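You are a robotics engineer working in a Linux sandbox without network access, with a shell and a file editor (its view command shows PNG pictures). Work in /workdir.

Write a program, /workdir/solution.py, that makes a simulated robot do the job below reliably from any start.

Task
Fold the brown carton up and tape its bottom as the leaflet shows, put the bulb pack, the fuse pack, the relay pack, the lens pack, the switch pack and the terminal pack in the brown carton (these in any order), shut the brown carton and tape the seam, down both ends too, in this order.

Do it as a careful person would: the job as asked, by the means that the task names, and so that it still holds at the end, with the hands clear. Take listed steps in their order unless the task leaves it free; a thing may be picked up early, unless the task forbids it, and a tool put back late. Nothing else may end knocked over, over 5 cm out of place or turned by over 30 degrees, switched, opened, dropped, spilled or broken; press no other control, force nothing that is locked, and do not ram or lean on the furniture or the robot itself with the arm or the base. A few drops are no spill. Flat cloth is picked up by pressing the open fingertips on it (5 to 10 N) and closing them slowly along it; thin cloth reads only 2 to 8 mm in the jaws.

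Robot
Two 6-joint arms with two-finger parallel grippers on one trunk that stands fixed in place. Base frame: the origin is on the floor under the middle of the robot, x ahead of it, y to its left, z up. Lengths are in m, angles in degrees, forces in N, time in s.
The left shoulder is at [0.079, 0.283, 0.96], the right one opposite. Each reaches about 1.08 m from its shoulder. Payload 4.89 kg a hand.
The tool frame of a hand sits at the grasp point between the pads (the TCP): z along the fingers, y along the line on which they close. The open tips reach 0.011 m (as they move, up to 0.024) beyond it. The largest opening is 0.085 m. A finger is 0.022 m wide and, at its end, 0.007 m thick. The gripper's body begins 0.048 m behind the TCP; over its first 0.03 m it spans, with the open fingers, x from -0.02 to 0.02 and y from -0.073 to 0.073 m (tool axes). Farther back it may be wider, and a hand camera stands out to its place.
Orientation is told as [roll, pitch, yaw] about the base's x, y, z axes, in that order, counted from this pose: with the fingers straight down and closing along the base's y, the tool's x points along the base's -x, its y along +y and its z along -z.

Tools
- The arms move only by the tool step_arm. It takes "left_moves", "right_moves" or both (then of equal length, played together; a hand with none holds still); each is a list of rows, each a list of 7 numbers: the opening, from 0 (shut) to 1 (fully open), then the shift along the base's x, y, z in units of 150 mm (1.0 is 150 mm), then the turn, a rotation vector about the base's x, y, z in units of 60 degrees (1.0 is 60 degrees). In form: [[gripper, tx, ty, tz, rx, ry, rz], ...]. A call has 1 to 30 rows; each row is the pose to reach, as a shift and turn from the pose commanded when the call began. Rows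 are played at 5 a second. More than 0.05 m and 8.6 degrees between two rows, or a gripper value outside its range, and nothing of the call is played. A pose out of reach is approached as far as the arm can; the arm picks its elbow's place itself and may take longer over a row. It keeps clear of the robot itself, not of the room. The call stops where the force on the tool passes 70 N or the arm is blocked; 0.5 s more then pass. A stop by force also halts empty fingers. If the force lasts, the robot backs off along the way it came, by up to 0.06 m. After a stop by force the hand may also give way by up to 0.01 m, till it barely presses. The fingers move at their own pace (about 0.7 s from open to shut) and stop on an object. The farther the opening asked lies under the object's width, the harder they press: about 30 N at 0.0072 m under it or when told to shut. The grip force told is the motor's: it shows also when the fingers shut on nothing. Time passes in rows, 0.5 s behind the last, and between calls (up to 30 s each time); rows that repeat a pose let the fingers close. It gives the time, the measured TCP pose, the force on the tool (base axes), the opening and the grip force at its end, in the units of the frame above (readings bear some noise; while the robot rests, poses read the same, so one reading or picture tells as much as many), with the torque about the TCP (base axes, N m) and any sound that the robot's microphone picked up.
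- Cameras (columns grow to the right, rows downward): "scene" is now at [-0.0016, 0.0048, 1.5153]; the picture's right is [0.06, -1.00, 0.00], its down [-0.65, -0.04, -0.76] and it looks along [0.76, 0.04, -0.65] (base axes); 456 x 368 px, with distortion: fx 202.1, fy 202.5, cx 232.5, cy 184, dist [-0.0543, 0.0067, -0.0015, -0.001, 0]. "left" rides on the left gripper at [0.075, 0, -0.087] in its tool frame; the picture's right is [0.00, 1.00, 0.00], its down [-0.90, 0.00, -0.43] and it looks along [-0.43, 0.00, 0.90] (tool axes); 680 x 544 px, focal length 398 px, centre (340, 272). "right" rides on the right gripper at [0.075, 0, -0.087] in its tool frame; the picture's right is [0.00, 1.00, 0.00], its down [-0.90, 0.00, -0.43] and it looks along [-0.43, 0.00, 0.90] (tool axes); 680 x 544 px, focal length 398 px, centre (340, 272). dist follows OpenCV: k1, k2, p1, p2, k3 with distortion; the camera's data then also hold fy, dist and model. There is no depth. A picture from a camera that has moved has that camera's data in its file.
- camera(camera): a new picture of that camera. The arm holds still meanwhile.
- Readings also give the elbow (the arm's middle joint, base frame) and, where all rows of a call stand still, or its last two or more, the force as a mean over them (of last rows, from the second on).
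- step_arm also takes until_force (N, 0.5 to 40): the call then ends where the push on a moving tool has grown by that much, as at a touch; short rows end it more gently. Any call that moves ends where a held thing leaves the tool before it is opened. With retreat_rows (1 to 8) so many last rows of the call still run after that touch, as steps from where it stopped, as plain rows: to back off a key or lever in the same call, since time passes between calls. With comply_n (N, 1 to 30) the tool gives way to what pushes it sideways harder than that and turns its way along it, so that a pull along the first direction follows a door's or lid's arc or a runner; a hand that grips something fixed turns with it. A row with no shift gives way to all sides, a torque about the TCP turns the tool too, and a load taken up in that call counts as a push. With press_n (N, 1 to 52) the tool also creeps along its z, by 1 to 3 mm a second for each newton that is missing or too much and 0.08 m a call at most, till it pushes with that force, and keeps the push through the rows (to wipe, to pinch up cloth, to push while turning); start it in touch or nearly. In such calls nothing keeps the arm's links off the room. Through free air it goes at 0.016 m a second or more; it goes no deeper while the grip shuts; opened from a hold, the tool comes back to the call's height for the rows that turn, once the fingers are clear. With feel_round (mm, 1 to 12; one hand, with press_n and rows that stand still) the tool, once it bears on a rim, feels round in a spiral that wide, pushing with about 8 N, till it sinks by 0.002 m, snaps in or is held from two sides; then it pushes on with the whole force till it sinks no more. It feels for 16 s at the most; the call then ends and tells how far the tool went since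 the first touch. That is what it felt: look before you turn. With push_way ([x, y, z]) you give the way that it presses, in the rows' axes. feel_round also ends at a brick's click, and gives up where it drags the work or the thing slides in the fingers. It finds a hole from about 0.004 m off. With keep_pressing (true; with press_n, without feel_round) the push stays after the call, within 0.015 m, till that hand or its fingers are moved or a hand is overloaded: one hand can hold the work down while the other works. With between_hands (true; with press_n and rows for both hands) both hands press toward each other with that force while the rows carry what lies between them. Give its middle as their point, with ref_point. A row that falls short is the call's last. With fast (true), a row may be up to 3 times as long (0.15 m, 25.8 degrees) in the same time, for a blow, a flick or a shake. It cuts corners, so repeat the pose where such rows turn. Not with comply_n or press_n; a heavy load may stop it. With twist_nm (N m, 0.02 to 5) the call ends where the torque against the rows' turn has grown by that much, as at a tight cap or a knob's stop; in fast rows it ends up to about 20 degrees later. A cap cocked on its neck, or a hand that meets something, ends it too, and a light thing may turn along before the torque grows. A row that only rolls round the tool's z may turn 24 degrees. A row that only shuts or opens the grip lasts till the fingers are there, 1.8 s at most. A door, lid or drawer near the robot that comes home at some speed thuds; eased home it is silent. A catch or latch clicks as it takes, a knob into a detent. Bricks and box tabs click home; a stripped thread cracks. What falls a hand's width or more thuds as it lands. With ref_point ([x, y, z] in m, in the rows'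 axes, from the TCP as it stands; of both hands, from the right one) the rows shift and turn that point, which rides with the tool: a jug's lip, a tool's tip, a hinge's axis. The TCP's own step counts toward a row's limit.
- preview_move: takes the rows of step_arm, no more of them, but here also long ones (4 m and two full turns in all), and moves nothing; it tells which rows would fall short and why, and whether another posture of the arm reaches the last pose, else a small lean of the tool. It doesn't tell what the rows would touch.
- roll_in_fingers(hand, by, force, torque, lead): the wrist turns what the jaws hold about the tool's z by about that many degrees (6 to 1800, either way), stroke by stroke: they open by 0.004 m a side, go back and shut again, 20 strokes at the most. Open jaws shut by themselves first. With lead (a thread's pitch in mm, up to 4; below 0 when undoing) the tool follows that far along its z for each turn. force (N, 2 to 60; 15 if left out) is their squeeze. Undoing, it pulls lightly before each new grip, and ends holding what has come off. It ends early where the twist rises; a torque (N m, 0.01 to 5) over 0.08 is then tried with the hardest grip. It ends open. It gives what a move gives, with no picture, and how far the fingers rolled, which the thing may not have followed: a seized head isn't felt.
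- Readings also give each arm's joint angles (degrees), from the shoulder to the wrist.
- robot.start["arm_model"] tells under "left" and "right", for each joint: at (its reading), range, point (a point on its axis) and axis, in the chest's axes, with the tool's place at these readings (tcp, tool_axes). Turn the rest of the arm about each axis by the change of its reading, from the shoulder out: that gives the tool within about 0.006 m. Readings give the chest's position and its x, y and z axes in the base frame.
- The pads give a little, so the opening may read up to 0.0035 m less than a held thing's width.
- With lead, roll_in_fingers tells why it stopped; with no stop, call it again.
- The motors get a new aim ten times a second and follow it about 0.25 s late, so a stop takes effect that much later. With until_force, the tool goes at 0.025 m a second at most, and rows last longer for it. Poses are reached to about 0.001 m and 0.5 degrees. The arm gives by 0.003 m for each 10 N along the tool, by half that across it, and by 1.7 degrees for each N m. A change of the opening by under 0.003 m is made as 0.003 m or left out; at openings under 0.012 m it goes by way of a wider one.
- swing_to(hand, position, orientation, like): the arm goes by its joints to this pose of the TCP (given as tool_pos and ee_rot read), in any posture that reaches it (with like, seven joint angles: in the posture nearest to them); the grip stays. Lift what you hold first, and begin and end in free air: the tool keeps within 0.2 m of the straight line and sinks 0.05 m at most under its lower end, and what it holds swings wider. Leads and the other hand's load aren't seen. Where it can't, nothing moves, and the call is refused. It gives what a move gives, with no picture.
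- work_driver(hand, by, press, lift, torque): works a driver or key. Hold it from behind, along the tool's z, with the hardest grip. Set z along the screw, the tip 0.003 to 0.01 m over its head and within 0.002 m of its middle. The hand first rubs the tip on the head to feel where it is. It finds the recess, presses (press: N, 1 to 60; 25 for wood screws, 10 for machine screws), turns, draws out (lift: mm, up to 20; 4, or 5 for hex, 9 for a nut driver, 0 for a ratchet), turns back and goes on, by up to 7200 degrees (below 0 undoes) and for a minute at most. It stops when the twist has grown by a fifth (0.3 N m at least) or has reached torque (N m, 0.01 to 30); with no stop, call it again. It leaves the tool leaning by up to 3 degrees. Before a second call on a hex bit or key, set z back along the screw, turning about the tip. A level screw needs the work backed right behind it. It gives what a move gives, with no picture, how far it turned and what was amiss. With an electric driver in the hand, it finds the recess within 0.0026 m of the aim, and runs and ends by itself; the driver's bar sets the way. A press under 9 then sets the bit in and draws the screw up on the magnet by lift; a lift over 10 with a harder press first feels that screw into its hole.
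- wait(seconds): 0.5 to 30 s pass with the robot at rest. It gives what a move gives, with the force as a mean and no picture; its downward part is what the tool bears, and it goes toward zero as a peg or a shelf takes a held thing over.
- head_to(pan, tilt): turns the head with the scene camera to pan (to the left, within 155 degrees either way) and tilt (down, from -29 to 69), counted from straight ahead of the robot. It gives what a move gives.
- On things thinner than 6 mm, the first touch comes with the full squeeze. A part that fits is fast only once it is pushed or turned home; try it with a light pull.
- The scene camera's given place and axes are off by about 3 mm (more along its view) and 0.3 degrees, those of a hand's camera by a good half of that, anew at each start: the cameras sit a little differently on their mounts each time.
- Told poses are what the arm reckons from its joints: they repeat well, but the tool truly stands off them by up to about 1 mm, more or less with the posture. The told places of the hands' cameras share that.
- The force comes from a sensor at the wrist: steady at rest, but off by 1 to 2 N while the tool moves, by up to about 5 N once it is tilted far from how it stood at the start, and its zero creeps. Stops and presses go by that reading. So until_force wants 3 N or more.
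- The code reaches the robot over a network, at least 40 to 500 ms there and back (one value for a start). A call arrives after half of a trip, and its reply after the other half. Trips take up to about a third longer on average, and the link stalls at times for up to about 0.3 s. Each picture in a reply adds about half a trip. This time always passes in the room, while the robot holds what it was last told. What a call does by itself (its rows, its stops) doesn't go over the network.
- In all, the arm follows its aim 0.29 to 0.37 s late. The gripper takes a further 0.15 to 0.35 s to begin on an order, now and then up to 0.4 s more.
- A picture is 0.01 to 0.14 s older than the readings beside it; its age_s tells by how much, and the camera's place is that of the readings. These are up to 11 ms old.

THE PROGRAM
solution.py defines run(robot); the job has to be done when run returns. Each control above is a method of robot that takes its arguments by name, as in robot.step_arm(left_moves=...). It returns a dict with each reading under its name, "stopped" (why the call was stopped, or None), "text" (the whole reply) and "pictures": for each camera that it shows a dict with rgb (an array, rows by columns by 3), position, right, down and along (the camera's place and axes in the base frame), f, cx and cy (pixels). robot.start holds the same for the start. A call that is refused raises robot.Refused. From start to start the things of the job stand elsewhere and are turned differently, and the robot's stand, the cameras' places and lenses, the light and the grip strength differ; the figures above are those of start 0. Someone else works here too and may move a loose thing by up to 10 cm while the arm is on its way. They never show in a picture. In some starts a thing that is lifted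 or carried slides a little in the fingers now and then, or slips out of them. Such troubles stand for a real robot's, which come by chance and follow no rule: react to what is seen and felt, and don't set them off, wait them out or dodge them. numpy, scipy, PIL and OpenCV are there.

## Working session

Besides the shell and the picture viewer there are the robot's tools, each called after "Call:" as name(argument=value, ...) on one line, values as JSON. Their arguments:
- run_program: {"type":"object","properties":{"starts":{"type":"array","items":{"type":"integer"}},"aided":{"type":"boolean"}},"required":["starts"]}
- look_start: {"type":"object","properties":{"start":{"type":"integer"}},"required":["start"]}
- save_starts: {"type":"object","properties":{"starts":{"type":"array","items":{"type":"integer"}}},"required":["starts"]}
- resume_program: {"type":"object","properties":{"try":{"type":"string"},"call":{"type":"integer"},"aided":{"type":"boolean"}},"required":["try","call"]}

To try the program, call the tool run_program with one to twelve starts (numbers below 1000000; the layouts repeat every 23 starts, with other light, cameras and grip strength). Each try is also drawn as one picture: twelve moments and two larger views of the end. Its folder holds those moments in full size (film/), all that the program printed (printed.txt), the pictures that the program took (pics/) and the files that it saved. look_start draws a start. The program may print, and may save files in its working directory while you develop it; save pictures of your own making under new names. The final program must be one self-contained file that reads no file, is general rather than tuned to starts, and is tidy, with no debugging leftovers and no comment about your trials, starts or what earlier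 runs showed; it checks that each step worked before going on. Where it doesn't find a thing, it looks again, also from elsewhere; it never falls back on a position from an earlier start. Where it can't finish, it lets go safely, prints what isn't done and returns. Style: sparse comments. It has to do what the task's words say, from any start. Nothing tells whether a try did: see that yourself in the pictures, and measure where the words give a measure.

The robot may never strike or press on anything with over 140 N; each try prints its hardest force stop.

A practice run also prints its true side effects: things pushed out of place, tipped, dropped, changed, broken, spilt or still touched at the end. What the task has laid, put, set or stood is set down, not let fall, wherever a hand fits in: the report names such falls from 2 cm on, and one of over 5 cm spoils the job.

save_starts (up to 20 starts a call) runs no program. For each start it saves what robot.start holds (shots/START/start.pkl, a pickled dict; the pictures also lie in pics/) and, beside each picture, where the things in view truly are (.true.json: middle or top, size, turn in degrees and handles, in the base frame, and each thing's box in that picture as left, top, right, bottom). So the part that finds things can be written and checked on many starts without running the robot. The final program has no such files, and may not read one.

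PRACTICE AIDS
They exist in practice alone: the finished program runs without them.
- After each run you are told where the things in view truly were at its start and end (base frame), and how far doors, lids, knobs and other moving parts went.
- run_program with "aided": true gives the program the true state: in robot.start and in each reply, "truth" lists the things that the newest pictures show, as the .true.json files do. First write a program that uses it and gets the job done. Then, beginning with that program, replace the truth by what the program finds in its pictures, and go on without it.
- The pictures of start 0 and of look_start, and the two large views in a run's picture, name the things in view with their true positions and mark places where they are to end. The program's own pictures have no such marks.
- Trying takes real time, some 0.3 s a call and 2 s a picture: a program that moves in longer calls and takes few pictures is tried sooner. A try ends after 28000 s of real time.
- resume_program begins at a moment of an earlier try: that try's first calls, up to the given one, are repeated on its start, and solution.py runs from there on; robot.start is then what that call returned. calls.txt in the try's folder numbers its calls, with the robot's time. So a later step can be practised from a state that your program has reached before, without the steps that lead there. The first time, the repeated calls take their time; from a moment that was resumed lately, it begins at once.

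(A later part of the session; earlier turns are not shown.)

```bash
cd /workdir; cat src/d_ways.py; cat src/z_run.py
```

```text
# ---------------------------------------------------------------- the hands' ways
# Each plan is a dict of stages, and each stage gives the poses for one hand or for both.

def up(pose, by, g=None):
    return shifted(pose, EZ * by, g)


def viewing(h, target, swing, slant, distance):
    """The open hand with target in the free part of its picture, seen from about the hand's shoulder."""
    yaw = bearing(target - shoulder(h)) + swing * -SIDE[h]
    R = leaning(yaw, slant - 14)
    return Pose(target - distance * (heading(yaw) * sin(slant) - EZ * cos(slant)) - R @ CAMERA, R, 1)


def pinching(carton, name, angle, along, reach, lean, flip, g=0.0):
    """Fingers on both faces of a flap, reach from its crease, swung by lean along it."""
    crease, way, rise, normal = carton.flap(name, angle)
    R = frame(way * sin(lean) - rise * cos(lean), normal * flip)
    return tips_at(crease + way * along + rise * reach + normal * CARD / 2, R, 0)._replace(g=g)


def pushing(carton, name, angle, along, reach, R, g, off=0.0, face=1):
    """Fingertips on the outer (or inner) face of a flap."""
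    crease, way, rise, normal = carton.flap(name, angle)
    return touching(crease + way * along + rise * reach + normal * (CARD * (face > 0) + off * face), normal * face, R, g)


def pitched(yaw, pitch):
    """Tool axes for a flap that points at the robot: one finger under it, the camera to the right."""
    f = heading(yaw + 90)
    return frame(f * cos(pitch) - EZ * sin(pitch), -EZ * cos(pitch) - f * sin(pitch))


def blended(carton, goal, t):
    return replace(carton, x=carton.x + (goal.x - carton.x) * t, y=carton.y + (goal.y - carton.y) * t,
                   yaw=carton.yaw + (goal.yaw - carton.yaw) * t)


def dragging_plan(flat, goal):
    """The open right hand presses on the flat carton and slides it to goal."""
    way = [tips_at(blended(flat, goal, t).at(0, 0, 2 * CARD - 0.002), leaning(blended(flat, goal, t).yaw + 90, 0), 1) for t in np.linspace(0, 1, 6)]
    return {'hover': {RIGHT: [up(way[0], 0.12)]}, 'near': {RIGHT: [up(way[0], 0.015)]}, 'drag': {RIGHT: way},
            'leave': {RIGHT: [up(way[-1], 0.12)]}}


def opening_plan(flat, lean, pitch):
    """The left hand pins the lower wall at its end crease; the right lifts the upper wall by its flap."""
    e, homeward = flat.e, heading(bearing(shoulder(LEFT) - flat.middle))

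    def pin(corner, press):
        normal = EZ * cos(corner) - e * sin(corner)
        edge = flat.at(-0.18, 0, CARD) + 0.009 * (e * cos(corner) + EZ * sin(corner))
        edge += normal * (CARD + max(0.0, 0.022 * sin(corner - lean)) - press)
        return tips_at(edge + 0.011 * (e * cos(lean) + EZ * sin(lean)), leaning(flat.yaw, lean), 0.85)

    def scoop(out, z):
        R = pitched(flat.yaw, 35)
        return tips_at(flat.at(0.005, -out, z) - R[:, 1] * 0.3 * SPAN / 2, R, 0.3)

    def hold(corner, slope, g=0.0):
        R = pitched(flat.yaw, max(pitch, slope))
        crease = flat.at(0.005 - SHORT * (1 - cos(corner)), -WALL / 2, 1.5 * CARD + SHORT * sin(corner))
        return tips_at(crease - R[:, 2] * (FLAP - 0.028), R, 0)._replace(g=g)

    rising, falling = [12, 16, *range(20, 91, 5)], (80, 70, 60, 50, 40, 35)
    return {
        'hover': {LEFT: [shifted(pin(2, -0.06), homeward * 0.04)], RIGHT: [scoop(0.16, 0.09)]},
        'near': {LEFT: [pin(2, -0.01)], RIGHT: [scoop(0.135, 0.0065)]},
        'pin': {LEFT: [pin(2, 0.008)]},
        'scoop': {RIGHT: [scoop(*at) for at in ((0.12, 0.0065), (0.116, 0.011), (0.105, 0.012), (0.098, 0.016), (0.098, 0.026))]},
        'reach': {RIGHT: [hold(9, 22, 0.15)]},
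        'open': {LEFT: [pin(c, max(0.001, 0.008 - c * 0.00015)) for c in rising] + [pin(c, 0) for c in falling],
                 RIGHT: [hold(c + 1, 25 - c * 0.4) for c in rising] + [hold(c, 0) for c in falling]},
        'leave': {LEFT: [shifted(pin(35, 0), EZ * 0.03 - e * 0.01 + homeward * 0.015), shifted(pin(35, 0), EZ * 0.1 + homeward * 0.08)]},
    }


def standing_plan(start, carton):
    """Swings the carton that the right hand holds level by a flap till it hangs, and stands it on its other flaps."""
    goal = pinching(carton, 'left', 0, -0.07, FLAP - 0.028, 0, -1)
    yaw, f = bearing(start.R[:, 0]), carton.f
    # hanging by its flap, the carton has its foot swung out to the left
    return {
        'swing': {RIGHT: [Pose(start.p + EZ * 0.085, pitched(yaw, 20), 0),
                          Pose(goal.p + EZ * 0.035 - f * 0.08, pitched((yaw + 2 * carton.yaw) / 3, 60), 0), shifted(goal, EZ * 0.02 - f * 0.02)]},
        'stand': {RIGHT: [shifted(goal, EZ * 0.002 - f * 0.02), goal]},
        'leave': {RIGHT: [up(goal, 0.07, 0.3)]},
    }


def squaring_plan(carton, goal, beyond, lean, bend, left, right):
    """Both hands take the short flaps, shear the tube beyond square and set it down square at goal."""
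    def hands(state, lift, g=0.0, out=0.0):
        return [up(pinching(state, name, -out, k * 0.012, FLAP - 0.034, -k * lean, flip, g), lift)
                for name, k, flip in (('near', -1, left), ('far', 1, right))]

    def stage(*pairs):
        return dict(zip(SIDE, map(list, zip(*pairs))))

    def mixed(t):
        return replace(blended(carton, goal, t), corner=carton.corner + (beyond - carton.corner) * t)

    return {
        'hover': stage(hands(carton, 0.06, 0.3)),
        'reach': stage(hands(carton, 0, 0.3)),
        'shear': stage(hands(carton, 0.008), *(hands(mixed(t), 0.008, out=bend * min(1.0, 2 * t)) for t in steps(0, 1, 0.06))),
        'square': stage(*(hands(replace(goal, corner=c), 0.008, out=bend) for c in steps(beyond, 90, 6)), hands(goal, 0, out=bend)),
        'leave': stage([backed(pose, 0.05) for pose in hands(goal, 0, 0.6, bend)]),
    }


def short_flaps_plan(carton, beyond, leans, left, right):
    """Both short flaps are pushed in together, far enough to stay low."""
    plan = {'hover': {}, 'fold': {}, 'leave': {}}
    for h, name, flip, slant in ((LEFT, 'near', left, leans[0]), (RIGHT, 'far', right, leans[1])):
        out, angle = carton.crease(name)[2], getattr(carton, name)
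        R = frame(-EZ * cos(slant) - out * sin(slant), cross(out, EZ) * flip)
        first = pushing(carton, name, angle, 0, 0.05, R, 0.3, 0.018)
        fold = [pushing(carton, name, a, 0, 0.05, R, 0.3) for a in (*np.linspace(angle, beyond, 17), *np.linspace(beyond, 55, 9))]
        plan['hover'][h], plan['fold'][h], plan['leave'][h] = [backed(first, 0.06)], [first] + fold, [backed(fold[-1], 0.08)]
    return plan


def tip_reach_on_flap(angle):
    return 0.055 - 0.015 * max(0.0, angle - 45) / 45


def straddling(carton, angle, off=0.0):
    """The open left hand with one finger on the left flap; at 90 degrees it stands across the seam."""
    crease, way, rise, normal = carton.flap('left', angle)
    tip = crease - way * 0.04 + rise * tip_reach_on_flap(angle) + normal * (CARD + off)
    return tips_at(tip - carton.f * 0.4 * SPAN + EZ * 0.011 * sin(35), leaning(carton.yaw, 35), 0.8)


def long_flaps_plan(carton):
    """The left flap is laid over the short ones while these are held down; then both long ones are shut and held."""
    def pinch(angle, g=0.0):
        return pinching(carton, 'left', angle, -0.078, 0.046, 60, 1, g)

    def push(angle, off=0.0):
        return pushing(carton, 'right', angle, 0.05, tip_reach_on_flap(angle), leaning(carton.yaw + 90, 25), 0, off)

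    press = touching(carton.on_lid(0, -0.022, -0.0096), EZ, leaning(carton.yaw + 90, 10), 1)
    return {
        'hover': {LEFT: [backed(pinch(carton.left, 0.4), 0.06)], RIGHT: [up(press, 0.11)]},
        'reach': {LEFT: [pinch(carton.left, 0.4)]},
        'press': {RIGHT: [up(press, 0.045), press]},
        'lay': {LEFT: [pinch(a) for a in steps(carton.left, 60, 8)]},
        'cross': {RIGHT: [up(press, 0.11), up(push(carton.right, 0.018), 0.06), push(carton.right, 0.018)]},
        'shut right': {RIGHT: [push(a) for a in (carton.right, *steps(carton.right, 96, 8))]},
        'ease': {LEFT: [pinch(a) for a in (50, 42, 35)]},
        'change': {LEFT: [backed(pinch(35, 0.25), 0.07), up(backed(pinch(35, 0.25), 0.06), 0.05),
                          up(straddling(carton, 28, 0.015), 0.05), straddling(carton, 28, 0.015)]},
        'shut left': {LEFT: [straddling(carton, a) for a in steps(20, 90, 8)] + [up(straddling(carton, 90), -0.009)]},
        'leave': {RIGHT: [up(push(96), 0.08)]},
    }


Hold = namedtuple('Hold', 'roller R')


def gun_hold(lean, grip=vec(0.045, 0, 0.004)):
    """The roller and the gun's axes in the tool frame, with the fingers swung by lean toward the head."""
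    R = leaning(0, lean).T
    return Hold(R @ (ROLLER - grip), R)


def rolling(carton, hold, along, high, tilt):
    """The right hand with the roller's middle at a place over the seam and the gun swung by tilt from hanging."""
    ahead = carton.e * sin(tilt) - EZ * cos(tilt)
    R = axes(ahead, cross(ahead, carton.f)) @ hold.R.T
    return Pose(carton.on_lid(along, 0, high) - R @ hold.roller, R, 0)


def taping_plan(carton, hold, lean, far=0.0, lid=0.0, beside=0.0, near=0.0):
    """Up the far wall, along the seam and down the near wall; the last four add to the press at these places."""
    def gun(*places):
        return {RIGHT: [rolling(carton, hold, *place) for place in places]}

    z = unit(carton.e - carton.f) * sin(lean) - EZ * cos(lean)
    side = touching(carton.on_lid(0, 0.06, -0.008), EZ, frame(z, cross(z, carton.f)), 0)
    a, b, top, low, lower = 0.114 - far, -0.112 + near, 0.0075 - lid, -0.055, -0.074
    return {
        'show': {**gun((0.15, 0.02, 0)), LEFT: [up(straddling(carton, 90), -0.009)]},
        'behind': gun((0.145, -0.02, -15), (0.135, low, -15)),
        'far wall': gun((a, low, -15)),
        'rise': gun((a, -0.002, -15), *((a - 0.009 * (1 - cos(t)), top - 0.0095 * (1 - sin(t)), t / 6 - 15) for t in (20, 45, 70, 90))),
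        'lid': gun((0.095, top, 0)),
        'first third': gun((0.04, top, 0)),
        'change': {LEFT: [up(straddling(carton, 90), 0.025), Pose(carton.on_lid(-0.07, 0.06, 0.06), side.R, 0), up(side, 0.035), up(side, 0.01)]},
        'beside': {LEFT: [up(side, -beside)]},
        'seam': gun((-0.03, top, 15), (-0.1, top, 35)),
        'corner': gun((-0.112, top, 40), (-0.124, top - 0.0055, 45), (-0.126, top - 0.0155, 50), (-0.124, top - 0.0195, 55)),
        'near wall': gun((b, top - 0.0195, 55)),
        'sink': gun((b, lower, 55)),
        'part': gun((-0.17, lower, 55), (-0.17, 0.09, 45)),
        'leave': {LEFT: [backed(side, 0.06)]},
    }


def tipped(carton):
    """The carton after a quarter turn about its seam that brings its top to the left."""
    return replace(carton, stance='side' if carton.stance == 'inverted' else 'upright', near=0, far=0, left=0, right=0)


def tipping_way(carton, goal, h, slant, swing, flip, press):
    """One hand's share in squeezing the end walls and giving the carton a quarter turn."""
    out = -SIDE[h] * carton.e
    away = EZ * cos(swing) - carton.f * sin(swing)
    R = frame(-out * cos(slant) - away * sin(slant), cross(away, out) * flip)
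    wall = touching(carton.middle + out * (LONG / 2 + CARD) - away * 0.004, out, R, 0.6)
    held = shifted(wall, -out * press)

    def at(t, lift):
        angle = 90 * t
        R = turn(EZ, (goal.yaw - carton.yaw) * t) @ turn(carton.e, -angle)
        below = WALL / 2 + FLAP if carton.stance == 'inverted' else SHORT / 2 + CARD
        beside = SHORT / 2 + CARD if carton.stance == 'inverted' else WALL / 2 + CARD
        middle = carton.middle + (goal.middle - carton.middle) * t
        middle[2] = TABLE + below * cos(angle) + beside * sin(angle) + lift
        return carried(held, R, carton.middle, middle)

    carry = [at(0, 0.012)] + [at(t, 0.022) for t in steps(0, 0.93, 0.06)] + [at(1, 0.012)]
    out_then = -SIDE[h] * goal.e
    return {'hover': [shifted(wall, out * 0.03 + EZ * 0.03)], 'near': [shifted(wall, out * 0.008)], 'squeeze': [held],
            'carry': carry, 'set': [at(1, 0)], 'leave': [shifted(at(1, 0), out_then * 0.025), shifted(at(1, 0.05), out_then * 0.035)]}


def joined(left, right):
    return {stage: {LEFT: left[stage], RIGHT: right[stage]} for stage in left}


def holding(pack, across, lean, half_turns, slack):
    """Fingers on the upper half of the two sides that lie across one of the pack's level axes."""
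    R = leaning(pack.yaw + 90 * (1 - across) + 180 * half_turns, lean)
    return Pose(pack.middle + EZ * (pack.size[2] / 2 - 0.012) - R[:, 2] * 0.013, R, (pack.size[across] + slack) / SPAN)


def fetching_plan(h, pack, *grip):
    grasp = holding(pack, *grip, 0.022)
    return {'hover': {h: [backed(grasp, 0.08)]}, 'reach': {h: [grasp]}, 'lift': {h: [up(holding(pack, *grip, -0.01), 0.05)]}}


def setting_plan(h, berth, *grip):
    """Sets the held pack down, rolled onto the lower edge that faces the berth's open side."""
    pack, toward, roll, high = berth
    edge = pack.middle + toward * pack.size[1] / 2 - EZ * pack.size[2] / 2
    held, free = (carried(holding(pack, *grip, slack), turn(cross(EZ, toward), roll), edge, edge) for slack in (-0.01, 0.01))
    return {'hover': {h: [up(held, high)]}, 'sink': {h: [up(held, z) for z in steps(high, 0, 0.04)]},
            'release': {h: [free] * 3}, 'leave': {h: [backed(free, 0.025), up(backed(free, 0.025), high - 0.025)]}}


Berth = namedtuple('Berth', 'pack toward roll high')


def berth_in(carton, size, column, row, base=None):
    """A place for a pack in the carton; the outer columns lie on the short flaps and need the hand leant inward."""
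    floor = base or TABLE + CARD * (1 + abs(column))
    pack = Pack(*carton.at(0.062 * column, 0.033 * row, 0)[:2], carton.yaw + 90, floor, size)
    return Berth(pack, -carton.e * (column or 1), 20 * abs(column), TABLE + 0.2 - floor)


def spreading_plan(carton, beyond, lean, flip):
    """The long flaps are pushed outward together from inside, so that a hand fits between them."""
    ways = []
    for name, R in (('left', leaning(carton.yaw, lean)), ('right', leaning(carton.yaw + 90 * (1 - flip), 0))):
        angle, along = getattr(carton, name), -0.03 * FLAPS[name][1]
        first = pushing(carton, name, angle, along, 0.05, R, 0, 0.012, -1)
        spread = [pushing(carton, name, a, along, 0.05, R, 0, 0, -1) for a in (*np.linspace(angle, -beyond, 10), -55, -40)]
        ways.append({'hover': [backed(first, 0.06)], 'spread': [first] + spread, 'leave': [backed(spread[-1], 0.07)]})
    return joined(*ways)


def shifting_plan(carton, goal, name, lean, flip):
    """The right hand takes an upper flap and slides the carton to goal."""
    def hand(t, lift=0.0, g=0.0):
        return up(pinching(blended(carton, goal, t), name, None, 0, FLAP - 0.03, lean, flip, g), lift)

    return {'hover': {RIGHT: [backed(hand(0, g=0.4), 0.06)]}, 'reach': {RIGHT: [hand(0, g=0.4)]},
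            'slide': {RIGHT: [hand(t, 0.001) for t in np.linspace(0, 1, 12)] + [hand(1)]},
            'leave': {RIGHT: [backed(hand(1, g=0.4), 0.06)]}}


def flattened(plan):
    """The poses of all stages in turn, with a resting hand's pose repeated."""
    ways = {h: [] for stage in plan.values() for h in stage}
    for stage in plan.values():
        count = max(map(len, stage.values()))
        for h, way in ways.items():
            part = stage.get(h) or way[-1:]
            way += part + part[-1:] * (count - len(part))
    return ways


def run(robot):
    job = Job(robot)
    job.work()
```

```bash
cd /workdir; cat src/c_arms.py
```

```text
# ---------------------------------------------------------------- moving

def between(a, b, step, angle):
    """Poses from a (left out) to b in even steps, with b's opening."""
    swing = Rotation.from_matrix(b.R @ a.R.T).as_rotvec()
    count = max(1, math.ceil(max(math.dist(a.p, b.p) / step, math.degrees(np.linalg.norm(swing)) / angle) - 1e-6))
    return [Pose(a.p + (b.p - a.p) * i / count, Rotation.from_rotvec(swing * i / count).as_matrix() @ a.R, b.g)
            for i in range(1, count + 1)]


def arm_balls(h, q, pose, load=None, fingers=True):
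    parts = [link_balls(h, q), hand_balls(pose, fingers)]
    return np.vstack(parts if load is None else parts + [placed(load, pose.p, pose.R)])


def margin(ways, boxes, work=(), load=None, least=-1.0):
    """The least room that the arms have along their ways; only the fingers may meet the work.

    Gives up as soon as it is below least."""
    room, before = 1.0, {}
    for i in range(max(map(len, ways.values()))):
        arms = []
        for h, way in ways.items():
            pose = way[min(i, len(way) - 1)]
            q = joints(h, pose)
            if q is None or np.abs(q - before.get(h, q)).max() > 170:
                return -1.0
            before[h] = q
            room = min(room, freedom(q))
            if room < least:
                return room
            arms.append(arm_balls(h, q, pose, (load or {}).get(h)))
            room = min(room, gap(arms[-1], boxes), gap(arm_balls(h, q, pose, fingers=False), work))
        if len(arms) == 2:
            room = min(room, apart(*arms) - 0.01)
        if room < least:
            break
    return room


def best(options, rate, enough=0.012, need=-0.003):
    """The first option that is rated enough, or else the best one, with its rating."""
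    found, top = None, need
    for option in options:
        room = rate(option, top)
        if room > top:
            found, top = option, room
            if room >= enough:
                break
    return found, top


def choose(options, rate, enough=0.012, need=-0.003):
    found, _ = best(options, rate, enough, need)
    if found is None:
        raise Failed('there is no room for the arms')
    return found


def raised(q, by):
    return q - vec(0, by, 0, by, 0, 0)


def joint_way(h, stops, g, step=0.04):
    """The joint angles and poses along straight joint moves."""
    way = []
    for a, b in zip(stops, stops[1:]):
        d = np.abs(b - a)
        length = d[0] + d[1] + 0.7 * d[2] + 0.3 * (d[3] + d[4])
        swing = d[0] + abs((b - a) @ vec(0, 1, 1, -1, 0, 0)) + d[4] + d[5]
        count = max(1, math.ceil(max(math.radians(length) * 0.75 / step, swing / 10)))
        way += [a + (b - a) * i / count for i in range(1, count + 1)]
    return [(q, tool_pose(h, q, g)) for q in way]


class Arms:
    """The robot, with the poses last asked of its hands and the balls round what they carry."""

    def __init__(self, robot):
        self.robot, self.reading = robot, robot.start
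        self.aim = {h: self.pose(h) for h in SIDE}
        self.load = dict.fromkeys(SIDE)
        self.heard = []

    def pose(self, h):
        R = Rotation.from_euler('xyz', self.reading[h + '_ee_rot'], degrees=True).as_matrix() @ DOWN
        return Pose(vec(*self.reading[h + '_tool_pos']), R, min(1.0, max(0.0, self.width(h) / SPAN)))

    def width(self, h):
        return self.reading[h + '_gripper_width']

    def force(self, h):
        return vec(*self.reading[h + '_force'])

    def angles(self, h):
        return np.delete(vec(*self.reading[h + '_joint angles']), 2)

    def balls(self, h, loaded=True):
        return arm_balls(h, self.angles(h), self.pose(h), self.load[h] if loaded else None)

    def note(self, reading):
        self.reading = reading
        self.heard += re.findall(r'heard: (.*)', reading['text'])

    def wait(self, seconds=0.5):
        self.note(self.robot.wait(seconds=seconds))

    def play(self, ways, step=0.04, angle=8, guard=None):
        """Plays the hands' ways together, pose by pose; tells whether they got to the end."""
        rows = {h: [] for h in ways}
        for i in range(max(map(len, ways.values()))):
            pairs = {h: (rows[h][-1] if rows[h] else self.aim[h], way[min(i, len(way) - 1)]) for h, way in ways.items()}
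            count = max(len(between(a, b, step, angle)) for a, b in pairs.values())
            for h, (a, b) in pairs.items():
                swing = np.linalg.norm(rotvec(b.R @ a.R.T))
                part = between(a, b, math.dist(a.p, b.p) / count + 1e-9, swing / count + 1e-9)
                rows[h] += part + [b] * (count - len(part))
        done, total = 0, len(next(iter(rows.values())))
        while done < total:
            moves = {h + '_moves': [[float(v) for v in (r.g, *(r.p - self.aim[h].p) / 0.15, *rotvec(r.R @ self.aim[h].R.T) / 60)]
                                    for r in way[done:done + 30]] for h, way in rows.items()}
            self.note(self.robot.step_arm(**moves, **({'until_force': guard} if guard else {})))
            why = self.reading['stopped']
            short = [h for h in ways if re.search(h + ' hand (out of reach|would meet)', self.reading['text'])]
            self.aim.update({h: way[done:done + 30][-1] for h, way in rows.items()})
            for h in SIDE if why else short:
                self.aim[h] = self.pose(h)._replace(g=self.aim[h].g)
            row = re.search(r'row (\d+)', why or '')
            if row and 'left the tool' in why:
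                done += max(1, int(row.group(1)) - 1)
            elif why or short:
                return False
            else:
                done += 30
        return True

    def do(self, ways, **how):
        if not self.play(ways, **how):
            raise Failed(self.reading['stopped'] or 'a hand fell short')

    def move(self, h, *way, **how):
        self.do({h: way}, **how)

    def grip(self, **openings):
        self.play({h: [self.aim[h]._replace(g=g)] * 3 for h, g in openings.items()})

    def route(self, h, goal, boxes):
        """A way through free air to goal, arching as little as will do."""
        first, last, other = joints(h, self.aim[h]), joints(h, goal), self.balls(OTHER[h])
        if last is None:
            raise Failed('a place is out of reach')
        first = self.angles(h) if first is None else first
        g = max(goal.g, self.aim[h].g)

        def room(q, pose):
            balls = arm_balls(h, q, pose, self.load[h])
            return min(gap(balls, boxes), apart(balls, other) - 0.01)

        def rate(way, least):
            found = 1.0
            for q, pose in way:
                # close to its ends, a way need not have more room than they have
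                slack = max(0.0, *(0.03 - r - 0.25 * math.dist(pose.p, p) for p, r in ends))
                found = min(found, room(q, pose) + slack, 1.0 if (q > LIMITS[:, 0]).all() else -1.0)
                if found < least:
                    break
            return found

        ends = [(pose.p, room(q, pose._replace(g=g))) for q, pose in ((first, self.aim[h]), (last, goal))]
        rest = joints(h, REST[h])
        arches = sorted(itertools.product((0, 5, 10, 17, 26), repeat=2), key=sum)
        stops = ([first] + [raised(first, a)] * (a > 0) + via + [raised(last, b)] * (b > 0) + [last]
                 for via in ([], [raised((first + last) / 2, 20)], [rest]) for a, b in arches)
        way = choose((joint_way(h, s, goal.g) for s in stops), rate, enough=0.027, need=0.008)
        return [pose for _, pose in way[:-1]] + [goal]

    def look(self, *hands):
        self.wait()
        balls = np.vstack([self.balls(h, loaded=False) for h in SIDE])
        return [View(self.robot.camera(camera=h)['pictures'][h], balls) for h in hands]


REST = {LEFT: Pose(vec(0.58, 0.3, 1.15), DOWN, 1.0), RIGHT: Pose(vec(0.58, -0.55, 1.15), DOWN, 1.0)}
```

```bash
cd /workdir; cat src/b_see.py
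```

```text
# ---------------------------------------------------------------- seeing

CORNERS = np.array(list(itertools.product((-1, 1), repeat=3)), float)
EDGES = np.array([(i, j) for i in range(8) for j in range(i) if np.abs(CORNERS[i] - CORNERS[j]).sum() == 2])
MAP_STEP, MAP_X, MAP_Y = 0.002, (0.45, 1.25), (-0.95, 0.6)
MAP = np.stack(np.meshgrid(np.arange(*MAP_X, MAP_STEP), np.arange(*MAP_Y, MAP_STEP), indexing='ij'), axis=-1)


def tints(rgb):
    """Lightness, warmth and greenness of white-balanced colours."""
    r, g, b = np.moveaxis(rgb, -1, 0)
    total = r + g + b + 0.08
    return np.stack([total / 3, (r - b) / total, (g - (r + b) / 2) / total], axis=-1).astype(np.float32)


class View:
    """A hand camera's picture with the pixels that the robot hides marked."""

    def __init__(self, picture, balls):
        self.eye = vec(*picture['position'])
        self.R = np.column_stack([picture['right'], picture['down'], picture['along']])
        self.f, self.centre = picture['f'], vec(picture['cx'], picture['cy'])
        self.rgb = cv2.GaussianBlur(np.asarray(picture['rgb'], np.float32), (0, 0), 0.7)
        self.tint = None
        self.open = np.zeros(self.rgb.shape[:2], np.uint8)
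        self.open[2:-2, 2:-2] = 1
        ring = np.array([heading(a) for a in range(0, 360, 30)])
        for *p, r in balls:
            ray = vec(*p) - self.eye
            if ray @ self.R[:, 2] > r:
                rim = self.project(p + ring @ frame(ray, self.R[:, 0]).T * (r * 1.15 + 0.002))
                cv2.fillConvexPoly(self.open, np.clip(rim, -3000, 3000).astype(np.int32), 0)

    def balance(self, white):
        self.tint = tints(self.rgb / white)

    def project(self, points):
        d = (points - self.eye) @ self.R
        return self.centre + self.f * d[..., :2] / np.maximum(d[..., 2:], 0.005)

    def on_plane(self, pixels, z):
        rays = np.concatenate([(pixels - self.centre) / self.f, np.ones_like(pixels[..., :1])], axis=-1) @ self.R.T
        return self.eye + rays * (z - self.eye[2]) / np.minimum(rays[..., 2:], -1e-3)

    def sample(self, image, pixels):
        pixels = pixels.astype(np.float32)
        return cv2.remap(image, pixels[..., 0], pixels[..., 1], cv2.INTER_LINEAR)

    def outline(self, boxes):
        mask = np.zeros_like(self.open)
        for box in boxes:
            corners = np.clip(self.project(box.c + (CORNERS * box.half) @ box.R.T), -5000, 5000)
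            cv2.fillConvexPoly(mask, cv2.convexHull(np.rint(corners * 16).astype(np.int32)), 1, shift=4)
        return mask

    def from_above(self, image, z, hidden=()):
        """The image laid on the level z of the map, and where it is valid."""
        pixels = self.project(np.dstack([MAP, np.full(MAP.shape[:2], z)]))
        return self.sample(image, pixels), self.sample(self.open & (1 - self.outline(hidden)), pixels) > 0


def blocked(eye, points, boxes):
    hit = np.zeros(len(points), bool)
    rays = eye - points
    rays /= np.linalg.norm(rays, axis=1, keepdims=True)
    for box in boxes:
        start, way = (points + rays * 0.0015 - box.c) @ box.R, rays @ box.R + 1e-9
        a, b = (-box.half - start) / way, (box.half - start) / way
        hit |= np.maximum(np.minimum(a, b).max(axis=1), 0) < np.maximum(a, b).min(axis=1)
    return hit


def edge_points(boxes, spacing):
    """Points along the boxes' longer edges, with their directions."""
    points, ways = [], []
    for box in boxes:
        corners = box.c + (CORNERS * box.half) @ box.R.T
        for a, b in corners[EDGES]:
            length = math.dist(a, b)
            count = int(length / spacing + 0.501) if length > 0.015 else 0
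            points += [a + (b - a) * (i + 0.5) / count for i in range(count)]
            ways += [(b - a) / length] * count
    return np.array(points), np.array(ways)


def contrast_profiles(view, boxes, points, ways, reach, hidden, edge):
    """For each visible edge point: its normal in the picture and how well each shift along that fits."""
    pixels = view.project(points)
    normals = (view.project(points + ways * 0.001) - pixels)[:, ::-1] * (1, -1)
    normals /= np.linalg.norm(normals, axis=1, keepdims=True) + 1e-9
    seen = (view.sample(view.open, pixels[None])[0] > 0) & ~blocked(view.eye, points, list(boxes) + list(hidden))
    pixels, normals = pixels[seen], normals[seen]
    if not seen.any():
        return seen, normals, np.zeros((0, 2 * reach + 1)), np.zeros(0, bool)
    filled = view.sample(view.outline(boxes), np.stack([pixels + normals * 2.2, pixels - normals * 2.2]))
    normals[filled[0] > filled[1]] *= -1
    rim = filled[0] != filled[1]
    line = pixels[:, None] + normals[:, None] * np.arange(-reach - 2, reach + 3)[:, None]
    tint, valid = view.sample(view.tint, line), view.sample(view.open, line) > 0
    tint[..., 0] = 0.25 * np.log(tint[..., 0] + 0.12)
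    change = (tint[:, :-4] + tint[:, 1:-3] - tint[:, 3:-1] - tint[:, 4:]) / 2
    if edge is None:
        # an outline has a plain ground outside it, unlike print
        sharp = np.linalg.norm(change * (1.4, 1, 2), axis=2)
        beyond = np.pad(sharp, ((0, 0), (0, 9)))
        clutter = np.max([beyond[:, k:k + sharp.shape[1]] for k in (5, 7, 9)], axis=0)
        score = np.where(rim[:, None], np.tanh(sharp / 0.06) * (1 - 0.7 * np.tanh(clutter / (sharp + 0.05))), 0.3 * np.tanh(sharp / 0.06))
    else:
        score = np.tanh(np.linalg.norm(change, axis=2) / 0.12)
        # card is warmer than the table, but not than the floor in front of it
        rim &= view.on_plane(pixels + normals * 4, TABLE)[:, 0] > edge + 0.003
        score = np.where(rim[:, None], np.tanh(np.maximum(change[..., 1], 0) / 0.06), 0.3 * score)
    return seen, normals, score * (valid[:, :-4] & valid[:, 4:]), rim


def fit(views, thing, spans, rounds=4, hidden=(), edge=None, spacing=0.012):
    """Shifts the named fields of thing, within spans, till its edges meet those in the pictures.

    Returns the thing and the mean fit of its outline, from 0 to 1."""
    names, span = list(spans), vec(*spans.values())
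    draws = np.random.default_rng(0).uniform(-1, 1, (min(4000, 40 ** len(span)), len(span)))
    draws[0] = 0
    quality = 0.0
    for _ in range(rounds):
        boxes = thing.boxes()
        points, ways = edge_points(boxes, spacing)
        moved = [edge_points(replace(thing, **{n: getattr(thing, n) + s * 0.01}).boxes(), spacing)[0] for n, s in zip(names, span)]
        total, rims = np.zeros(len(draws)), []
        for view in views:
            slopes = np.stack([view.project(m) - view.project(points) for m in moved], axis=2) * 100
            inside = view.sample(view.open, view.project(points)[None])[0] > 0
            if not inside.any():
                continue
            reach = int(np.clip(np.percentile(np.linalg.norm(slopes[inside], axis=1).sum(axis=1), 90), 8, 120))
            seen, normals, score, rim = contrast_profiles(view, boxes, points, ways, reach, hidden, edge)
            if seen.any():
                shifts = draws @ np.einsum('ni,nij->jn', normals, slopes[seen])
                smooth = gaussian_filter1d(score, max(0.8, reach / 14), axis=1, mode='constant')
                at = np.clip(shifts + reach, 0, 2 * reach - 0.001)
                rows, low = np.arange(len(score)), at.astype(int)
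                total += (smooth[rows, low] * (1 + low - at) + smooth[rows, low + 1] * (at - low)).sum(axis=1)
                rims.append((score[rim], low[:, rim]))
        best = int(total.argmax())
        thing = replace(thing, **{n: float(getattr(thing, n) + d) for n, d in zip(names, draws[best] * span)})
        slack = np.arange(-2, 4)[:, None]
        found = [s[np.arange(len(s)), np.clip(low[best] + slack, 0, s.shape[1] - 1)].max(axis=0) for s, low in rims]
        quality = float(sum(v.sum() for v in found) / (sum(len(v) for v in found) + 3))
        span = span / 2.5
    return thing, quality


def fit_carton(views, guess, edge, far, free=()):
    """The carton within far of the guess, with the angles named in free fitted as well."""
    place = dict(x=far, y=far, yaw=far * 400)
    carton, _ = fit(views, guess, {**place, 'corner': 14} if 'corner' in free else place, 3, edge=edge)
    for name in FLAPS:
        if name in free:
            carton, _ = fit(views, carton, {name: 22}, 2, edge=edge)
    return fit(views, carton, dict(x=0.003, y=0.003, yaw=1.5, **dict.fromkeys(free, 3)), 3, edge=edge)


def outline_fit(views, carton, edge):
    return fit(views, carton, dict(x=0.004, y=0.004, yaw=1), 2, edge=edge)[1]


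def largest(mask, opening=3):
    mask = cv2.morphologyEx(mask.astype(np.uint8), cv2.MORPH_OPEN, np.ones((opening, opening), np.uint8))
    count, labels, stats, _ = cv2.connectedComponentsWithStats(mask)
    return [labels == i for i in 1 + np.argsort(-stats[1:, cv2.CC_STAT_AREA])[:min(6, count - 1)]]


def rectangle(mask):
    """Middle, long side's heading, length and width of the rectangle round a patch of the map."""
    middle, (a, b), angle = cv2.minAreaRect(MAP[mask].astype(np.float32))
    return vec(*middle, 0), wrap(angle if a > b else angle + 90, 180), max(a, b), min(a, b)


def table_white(view):
    rgb, valid = view.from_above(view.rgb, TABLE)
    rgb = rgb[valid & (MAP[..., 0] > 0.7) & (MAP[..., 0] < 1.0) & (MAP[..., 1] < 0.15)]
    tint = tints(rgb / 128)
    grey = (np.abs(tint[:, 1] - 0.02) < 0.1) & (np.abs(tint[:, 2]) < 0.05) & (tint[:, 0] > 0.4)
    if grey.sum() < 500:
        raise Failed('the table was not seen')
    return np.median(rgb[grey], axis=0)


def top_map(views, z, hidden=()):
    """The tints of the views laid on the level z; each place from the camera that is nearest above it."""
    out, nearest = np.full((*MAP.shape[:2], 3), np.nan, np.float32), np.full(MAP.shape[:2], 9.0)
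    for view in views:
        tint, valid = view.from_above(view.tint, z, hidden)
        distance = np.linalg.norm(MAP - view.eye[:2], axis=2)
        valid &= distance < nearest
        out[valid], nearest[valid] = tint[valid], distance[valid]
    return np.moveaxis(out, -1, 0)


def find_table(views):
    """The front edge's x and the top's left end."""
    light, warm, green = top_map(views, TABLE)
    patches = largest((np.abs(warm) < 0.06) & (np.abs(green) < 0.035) & (light > 0.45), 5)
    if not patches or patches[0].sum() < 20000:
        return None
    grey = patches[0]
    fronts = MAP[grey.argmax(axis=0), 0, 0][grey.sum(axis=0) > 30]
    ends = MAP[0, grey.shape[1] - 1 - grey[:, ::-1].argmax(axis=1), 1][grey.sum(axis=1) > 30]
    return float(np.percentile(fronts, 35)), float(np.percentile(ends, 60))


def find_tray(views, top):
    light, warm, green = top_map(views, TABLE + 0.008)
    for patch in largest(top & (green > 0.06) & (warm > -0.1) & (warm < 0.12)):
        middle, yaw, length, width = rectangle(patch)
        if abs(length - 0.26) < 0.035 and abs(width - 0.19) < 0.035:
            return Box(middle + EZ * (TABLE + 0.006), turn(EZ, yaw), vec(0.13, 0.095, 0.006))


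def find_flat_carton(views, top, edge):
    light, warm, green = top_map(views, TABLE + 0.008)
    card = top & (warm > 0.11) & (warm < 0.32) & (np.abs(green) < 0.04)
    for patch in largest(cv2.morphologyEx(card.astype(np.uint8), cv2.MORPH_CLOSE, np.ones((3, 3))), 11):
        middle, yaw, length, width = rectangle(patch)
        if 0.3 < length < 0.42 and 0.17 < width < 0.3:
            guess = Carton(*middle[:2], wrap(yaw + 90, 180) - 90, 'flat')
            carton, quality = fit(views, guess, dict(x=0.04, y=0.04, yaw=8), edge=edge)
            if quality > 0.6:
                return carton


def fit_gun(views, guess, far):
    handle, quality = fit(views, Handle(guess.x, guess.y, guess.yaw), dict(x=far, y=far, yaw=far * 500), 4, guess.boxes()[1:], spacing=0.006)
    return Gun(handle.x, handle.y, handle.yaw), quality


def find_gun(views, top):
    """The gun from its long red handle, with the roll beyond one end and to the left of it."""
    found = [(None, 0.72)]
    for view in views:
        light, warm, green = top_map([view], TABLE + 0.04)
        for patch in largest(top & (warm > 0.12) & (green < -0.075)):
            middle, yaw, length, width = rectangle(patch)
            if 0.1 < length < 0.16 and 0.015 < width < 0.055:
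                for way in (yaw, yaw + 180):
                    roll = np.linalg.norm(MAP - (middle + turn(EZ, way) @ ROLL)[:2], axis=2) < 0.045
                    if (warm[roll] > 0.08).mean() > 0.75 and (green[roll] < -0.035).mean() > 0.25:
                        found.append(fit_gun(views, Gun(*middle[:2], wrap(way)), 0.02))
    return max(found, key=lambda f: f[1])[0]


PACK_TINTS = {
    'bulb': lambda light, warm, green: (warm > 0.25) & (green > 0.05),
    'fuse': lambda light, warm, green: (warm > 0.25) & (green < -0.13),
    'relay': lambda light, warm, green: warm < -0.16,
    'lens': lambda light, warm, green: (warm > 0.33) & (green > -0.13) & (green < 0.05),
    'switch': lambda light, warm, green: (light < 0.45) & (np.abs(green) < 0.035) & (np.abs(warm) < 0.11),
    'terminal': lambda light, warm, green: (light > 0.5) & (np.abs(green) < 0.04) & (np.abs(warm) < 0.13),
}


def bears_label(view, name, pack, hidden):
    """Whether the top face shows the pack's colour, with print on it."""
    box, = pack.boxes()
    points = box.c + np.array(list(itertools.product(*[np.linspace(-0.9, 0.9, 20)] * 2, [1]))) * box.half @ box.R.T
    pixels = view.project(points)[None]
    tint = view.sample(view.tint, pixels)[0][(view.sample(view.open, pixels)[0] > 0) & ~blocked(view.eye, points, hidden)]
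    if len(tint) < 100:
        return False
    dark, bright = np.percentile(tint[:, 0], (4, 96))
    return PACK_TINTS[name](*tint.T).mean() > 0.33 and dark < 0.7 * bright


def fit_pack(view, name, guess, yaws, hidden):
    """The pack within about 0.015 m of the guess and how well it fits."""
    found = (None, 0.0)
    for (dx, dy), yaw in itertools.product(((0, 0), (0.01, 0), (-0.01, 0), (0, 0.01), (0, -0.01)), yaws):
        pack = replace(guess, x=guess.x + dx, y=guess.y + dy, yaw=guess.yaw + yaw)
        pack, _ = fit([view], pack, dict(x=0.009, y=0.009, yaw=20), 2, hidden, spacing=0.005)
        pack, quality = fit([view], pack, dict(x=0.003, y=0.003, yaw=5), 2, hidden, spacing=0.005)
        if quality > found[1] and bears_label(view, name, pack, hidden):
            found = (pack, quality)
        if found[1] > 0.87:
            break
    return found


def find_pack(view, name, region, floor_at, hidden):
    """A pack by its colour and print; it may stand on any of its sides."""
    tint = top_map([view], TABLE + 0.04, hidden)
    printed = np.hypot(*np.gradient(np.log(tint[0] + 0.1))) > 0.12
    share = np.prod([np.minimum(cv2.blur((mask & region).astype(np.float32), (19, 19)), most)
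                     for mask, most in ((PACK_TINTS[name](*tint), 0.7), (printed, 0.4))], axis=0)
    places = []
    while len(places) < 5 and share.max() > 0.02:
        places.append(MAP[np.unravel_index(share.argmax(), share.shape)])
        share[np.linalg.norm(MAP - places[-1], axis=2) < 0.02] = 0
    found = (None, 0.68)
    for order, handicap in (((0, 1, 2), 0.0), ((0, 2, 1), 0.06), ((1, 2, 0), 0.06)):
        for x, y in places:
            if found[1] < 0.8:
                guess = Pack(x, y, 0, floor_at(x, y), tuple(PACK[i] for i in order))
                pack, quality = fit_pack(view, name, guess, (0, 45, 90, 135), hidden)
                found = max(found, (pack, quality - handicap), key=lambda f: f[1])
    return found[0]


def find_roller(view, empty, hand, hold):
    """The hold with the roller where its tape has come into the picture; the jaws fix the plane that it lies in."""
    ahead, _, across = (hand.R @ hold.R).T
    a, b = np.meshgrid(np.arange(-0.05, 0.04, 0.001), np.arange(-0.08, 0.08, 0.001), indexing='ij')
    pixels = view.project(hand.p + hand.R @ hold.roller + a[..., None] * ahead + b[..., None] * across)
    tint = view.sample(view.tint, pixels)
    new = np.linalg.norm(tint - empty.sample(empty.tint, pixels), axis=2) > 0.07
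    tape = (new & (tint[..., 1] > 0.2) & (np.abs(tint[..., 2]) < 0.09) & (view.sample(view.open, pixels) > 0)).astype(np.float32)
    pattern = np.full((26, 58), -1.0, np.float32)
    pattern[:18, 5:53] = 1
    score = cv2.matchTemplate(tape, pattern, cv2.TM_CCORR) / (pattern > 0).sum()
    i, j = np.unravel_index(score.argmax(), score.shape)
    if score[i, j] < 0.6:
        return None
    roller = hold.roller + hold.R @ vec(a[i + 18, 0] - ROLLER_RADIUS - 0.001, 0, b[0, j + 29] - 0.0005)
    return gun_hold(90 - math.degrees(math.atan2(-roller[0], roller[2])) - 1.2)._replace(roller=roller)


def tape_share(views, carton, k):
    """How much of the seam (k is 0) or of the top of an end wall (k is 1 or -1) is under tape."""
    if k:
        line, normal = [carton.on_lid(k * (LONG / 2 + CARD), 0, -z) for z in np.linspace(0.01, 0.032, 8)], k * carton.e
    else:
        line, normal = [carton.on_lid(s, 0, 0) for s in np.linspace(-0.095, 0.095, 20)], EZ
    points = np.array(line)[:, None] + vec(-0.052, -0.008, 0.008, 0.052)[:, None] * carton.f
    view = max(views, key=lambda view: unit(view.eye - line[4]) @ normal)
    warm = view.sample(view.tint, view.project(points))[..., 1]
    return float((warm[:, 1:3].min(axis=1) > warm[:, ::3].min(axis=1) + 0.06).mean())
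```

```bash
cd /workdir; ls runs/040_start1; cat runs/040_start1/log.txt; python3 dev/sv.py 040 137; cat dev/sv.py; cat dev/trace.txt; nproc
```

```text
calls.txt
film.png
fit_137.pkl
log.txt
printed.txt
solution.py
state_089.pkl
state_125.pkl
state_137.pkl
view_091.pkl
view_095.pkl
view_136.pkl
view_137.pkl
== #89 t239 tape_seam inv(0.6829 -0.1781 -47.0 c90 n90 f90 r90 l90) 09:07
   hold 0.1936 35.7
   bear -0.0030 4.4
   bear 0.0013 8.7
   #106 stopped in row 3 (left hand): the held thing left the tool; the commanded pose is now the measured one
   bear 0.0070 16.7
   bear 0.0001 6.4
   sunk -5.365882753692121 [ 0.5 -1.6 17.6]
== #125 t324 put_gun_back inv(0.6829 -0.1781 -47.0 c90 n90 f90 r90 l90) 09:11
   #137 see inv(0.6850 -0.1672 -45.1 c90 n90 f90 r90 l90) q0.89 err e-1.3 f-0.8 yaw0.9 bbf=90 btf=2 fbf=90 ftf=1 lbf=90 ltf=-1 lw=90 rbf=90 rtf=-1
   tape [1.0, 1.0, 0.0]
   #137 failed l F[0.3, -0.8, 0.1] w0.0848 r F[-1.1, -1.6, -0.4] w0.0853
== #137 t362 end inv(0.6850 -0.1672 -45.1 c90 n90 f90 r90 l90) 09:12
# sv.py run n1 n2 ... : views (or fits, with overlay) on a sheet
exec(open('/workdir/dev/lib.py').read())
import os
run=glob.glob('/workdir/runs/%s*'%sys.argv[1])[0].split('/')[-1]; ims=[]
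for n in map(int,sys.argv[2:]):
    for kind in ('fit','stay',None):
        f='/workdir/runs/%s/%s_%03d.pkl'%(run,kind,n)
        if os.path.exists(f):
            F=pickle.load(open(f,'rb')); c=Carton(**F.get('out',F['guess']))
            ims+=[draw(rec_view(run,k),c.boxes()) for k in F['views']]; break
    else: ims.append(rec_view(run,n).rgb.clip(0,255).astype(np.uint8))
cols=1 if len(ims)==1 else 2 if len(ims) in(2,4) else 3
sheet(ims,cols,{1:1,2:.8,3:.62}[cols])
stand_carton square_carton fold_short_flaps fold_long_flaps take_gun tape_seam put_gun_back tip_carton open_wide pack_up move_pack2
```

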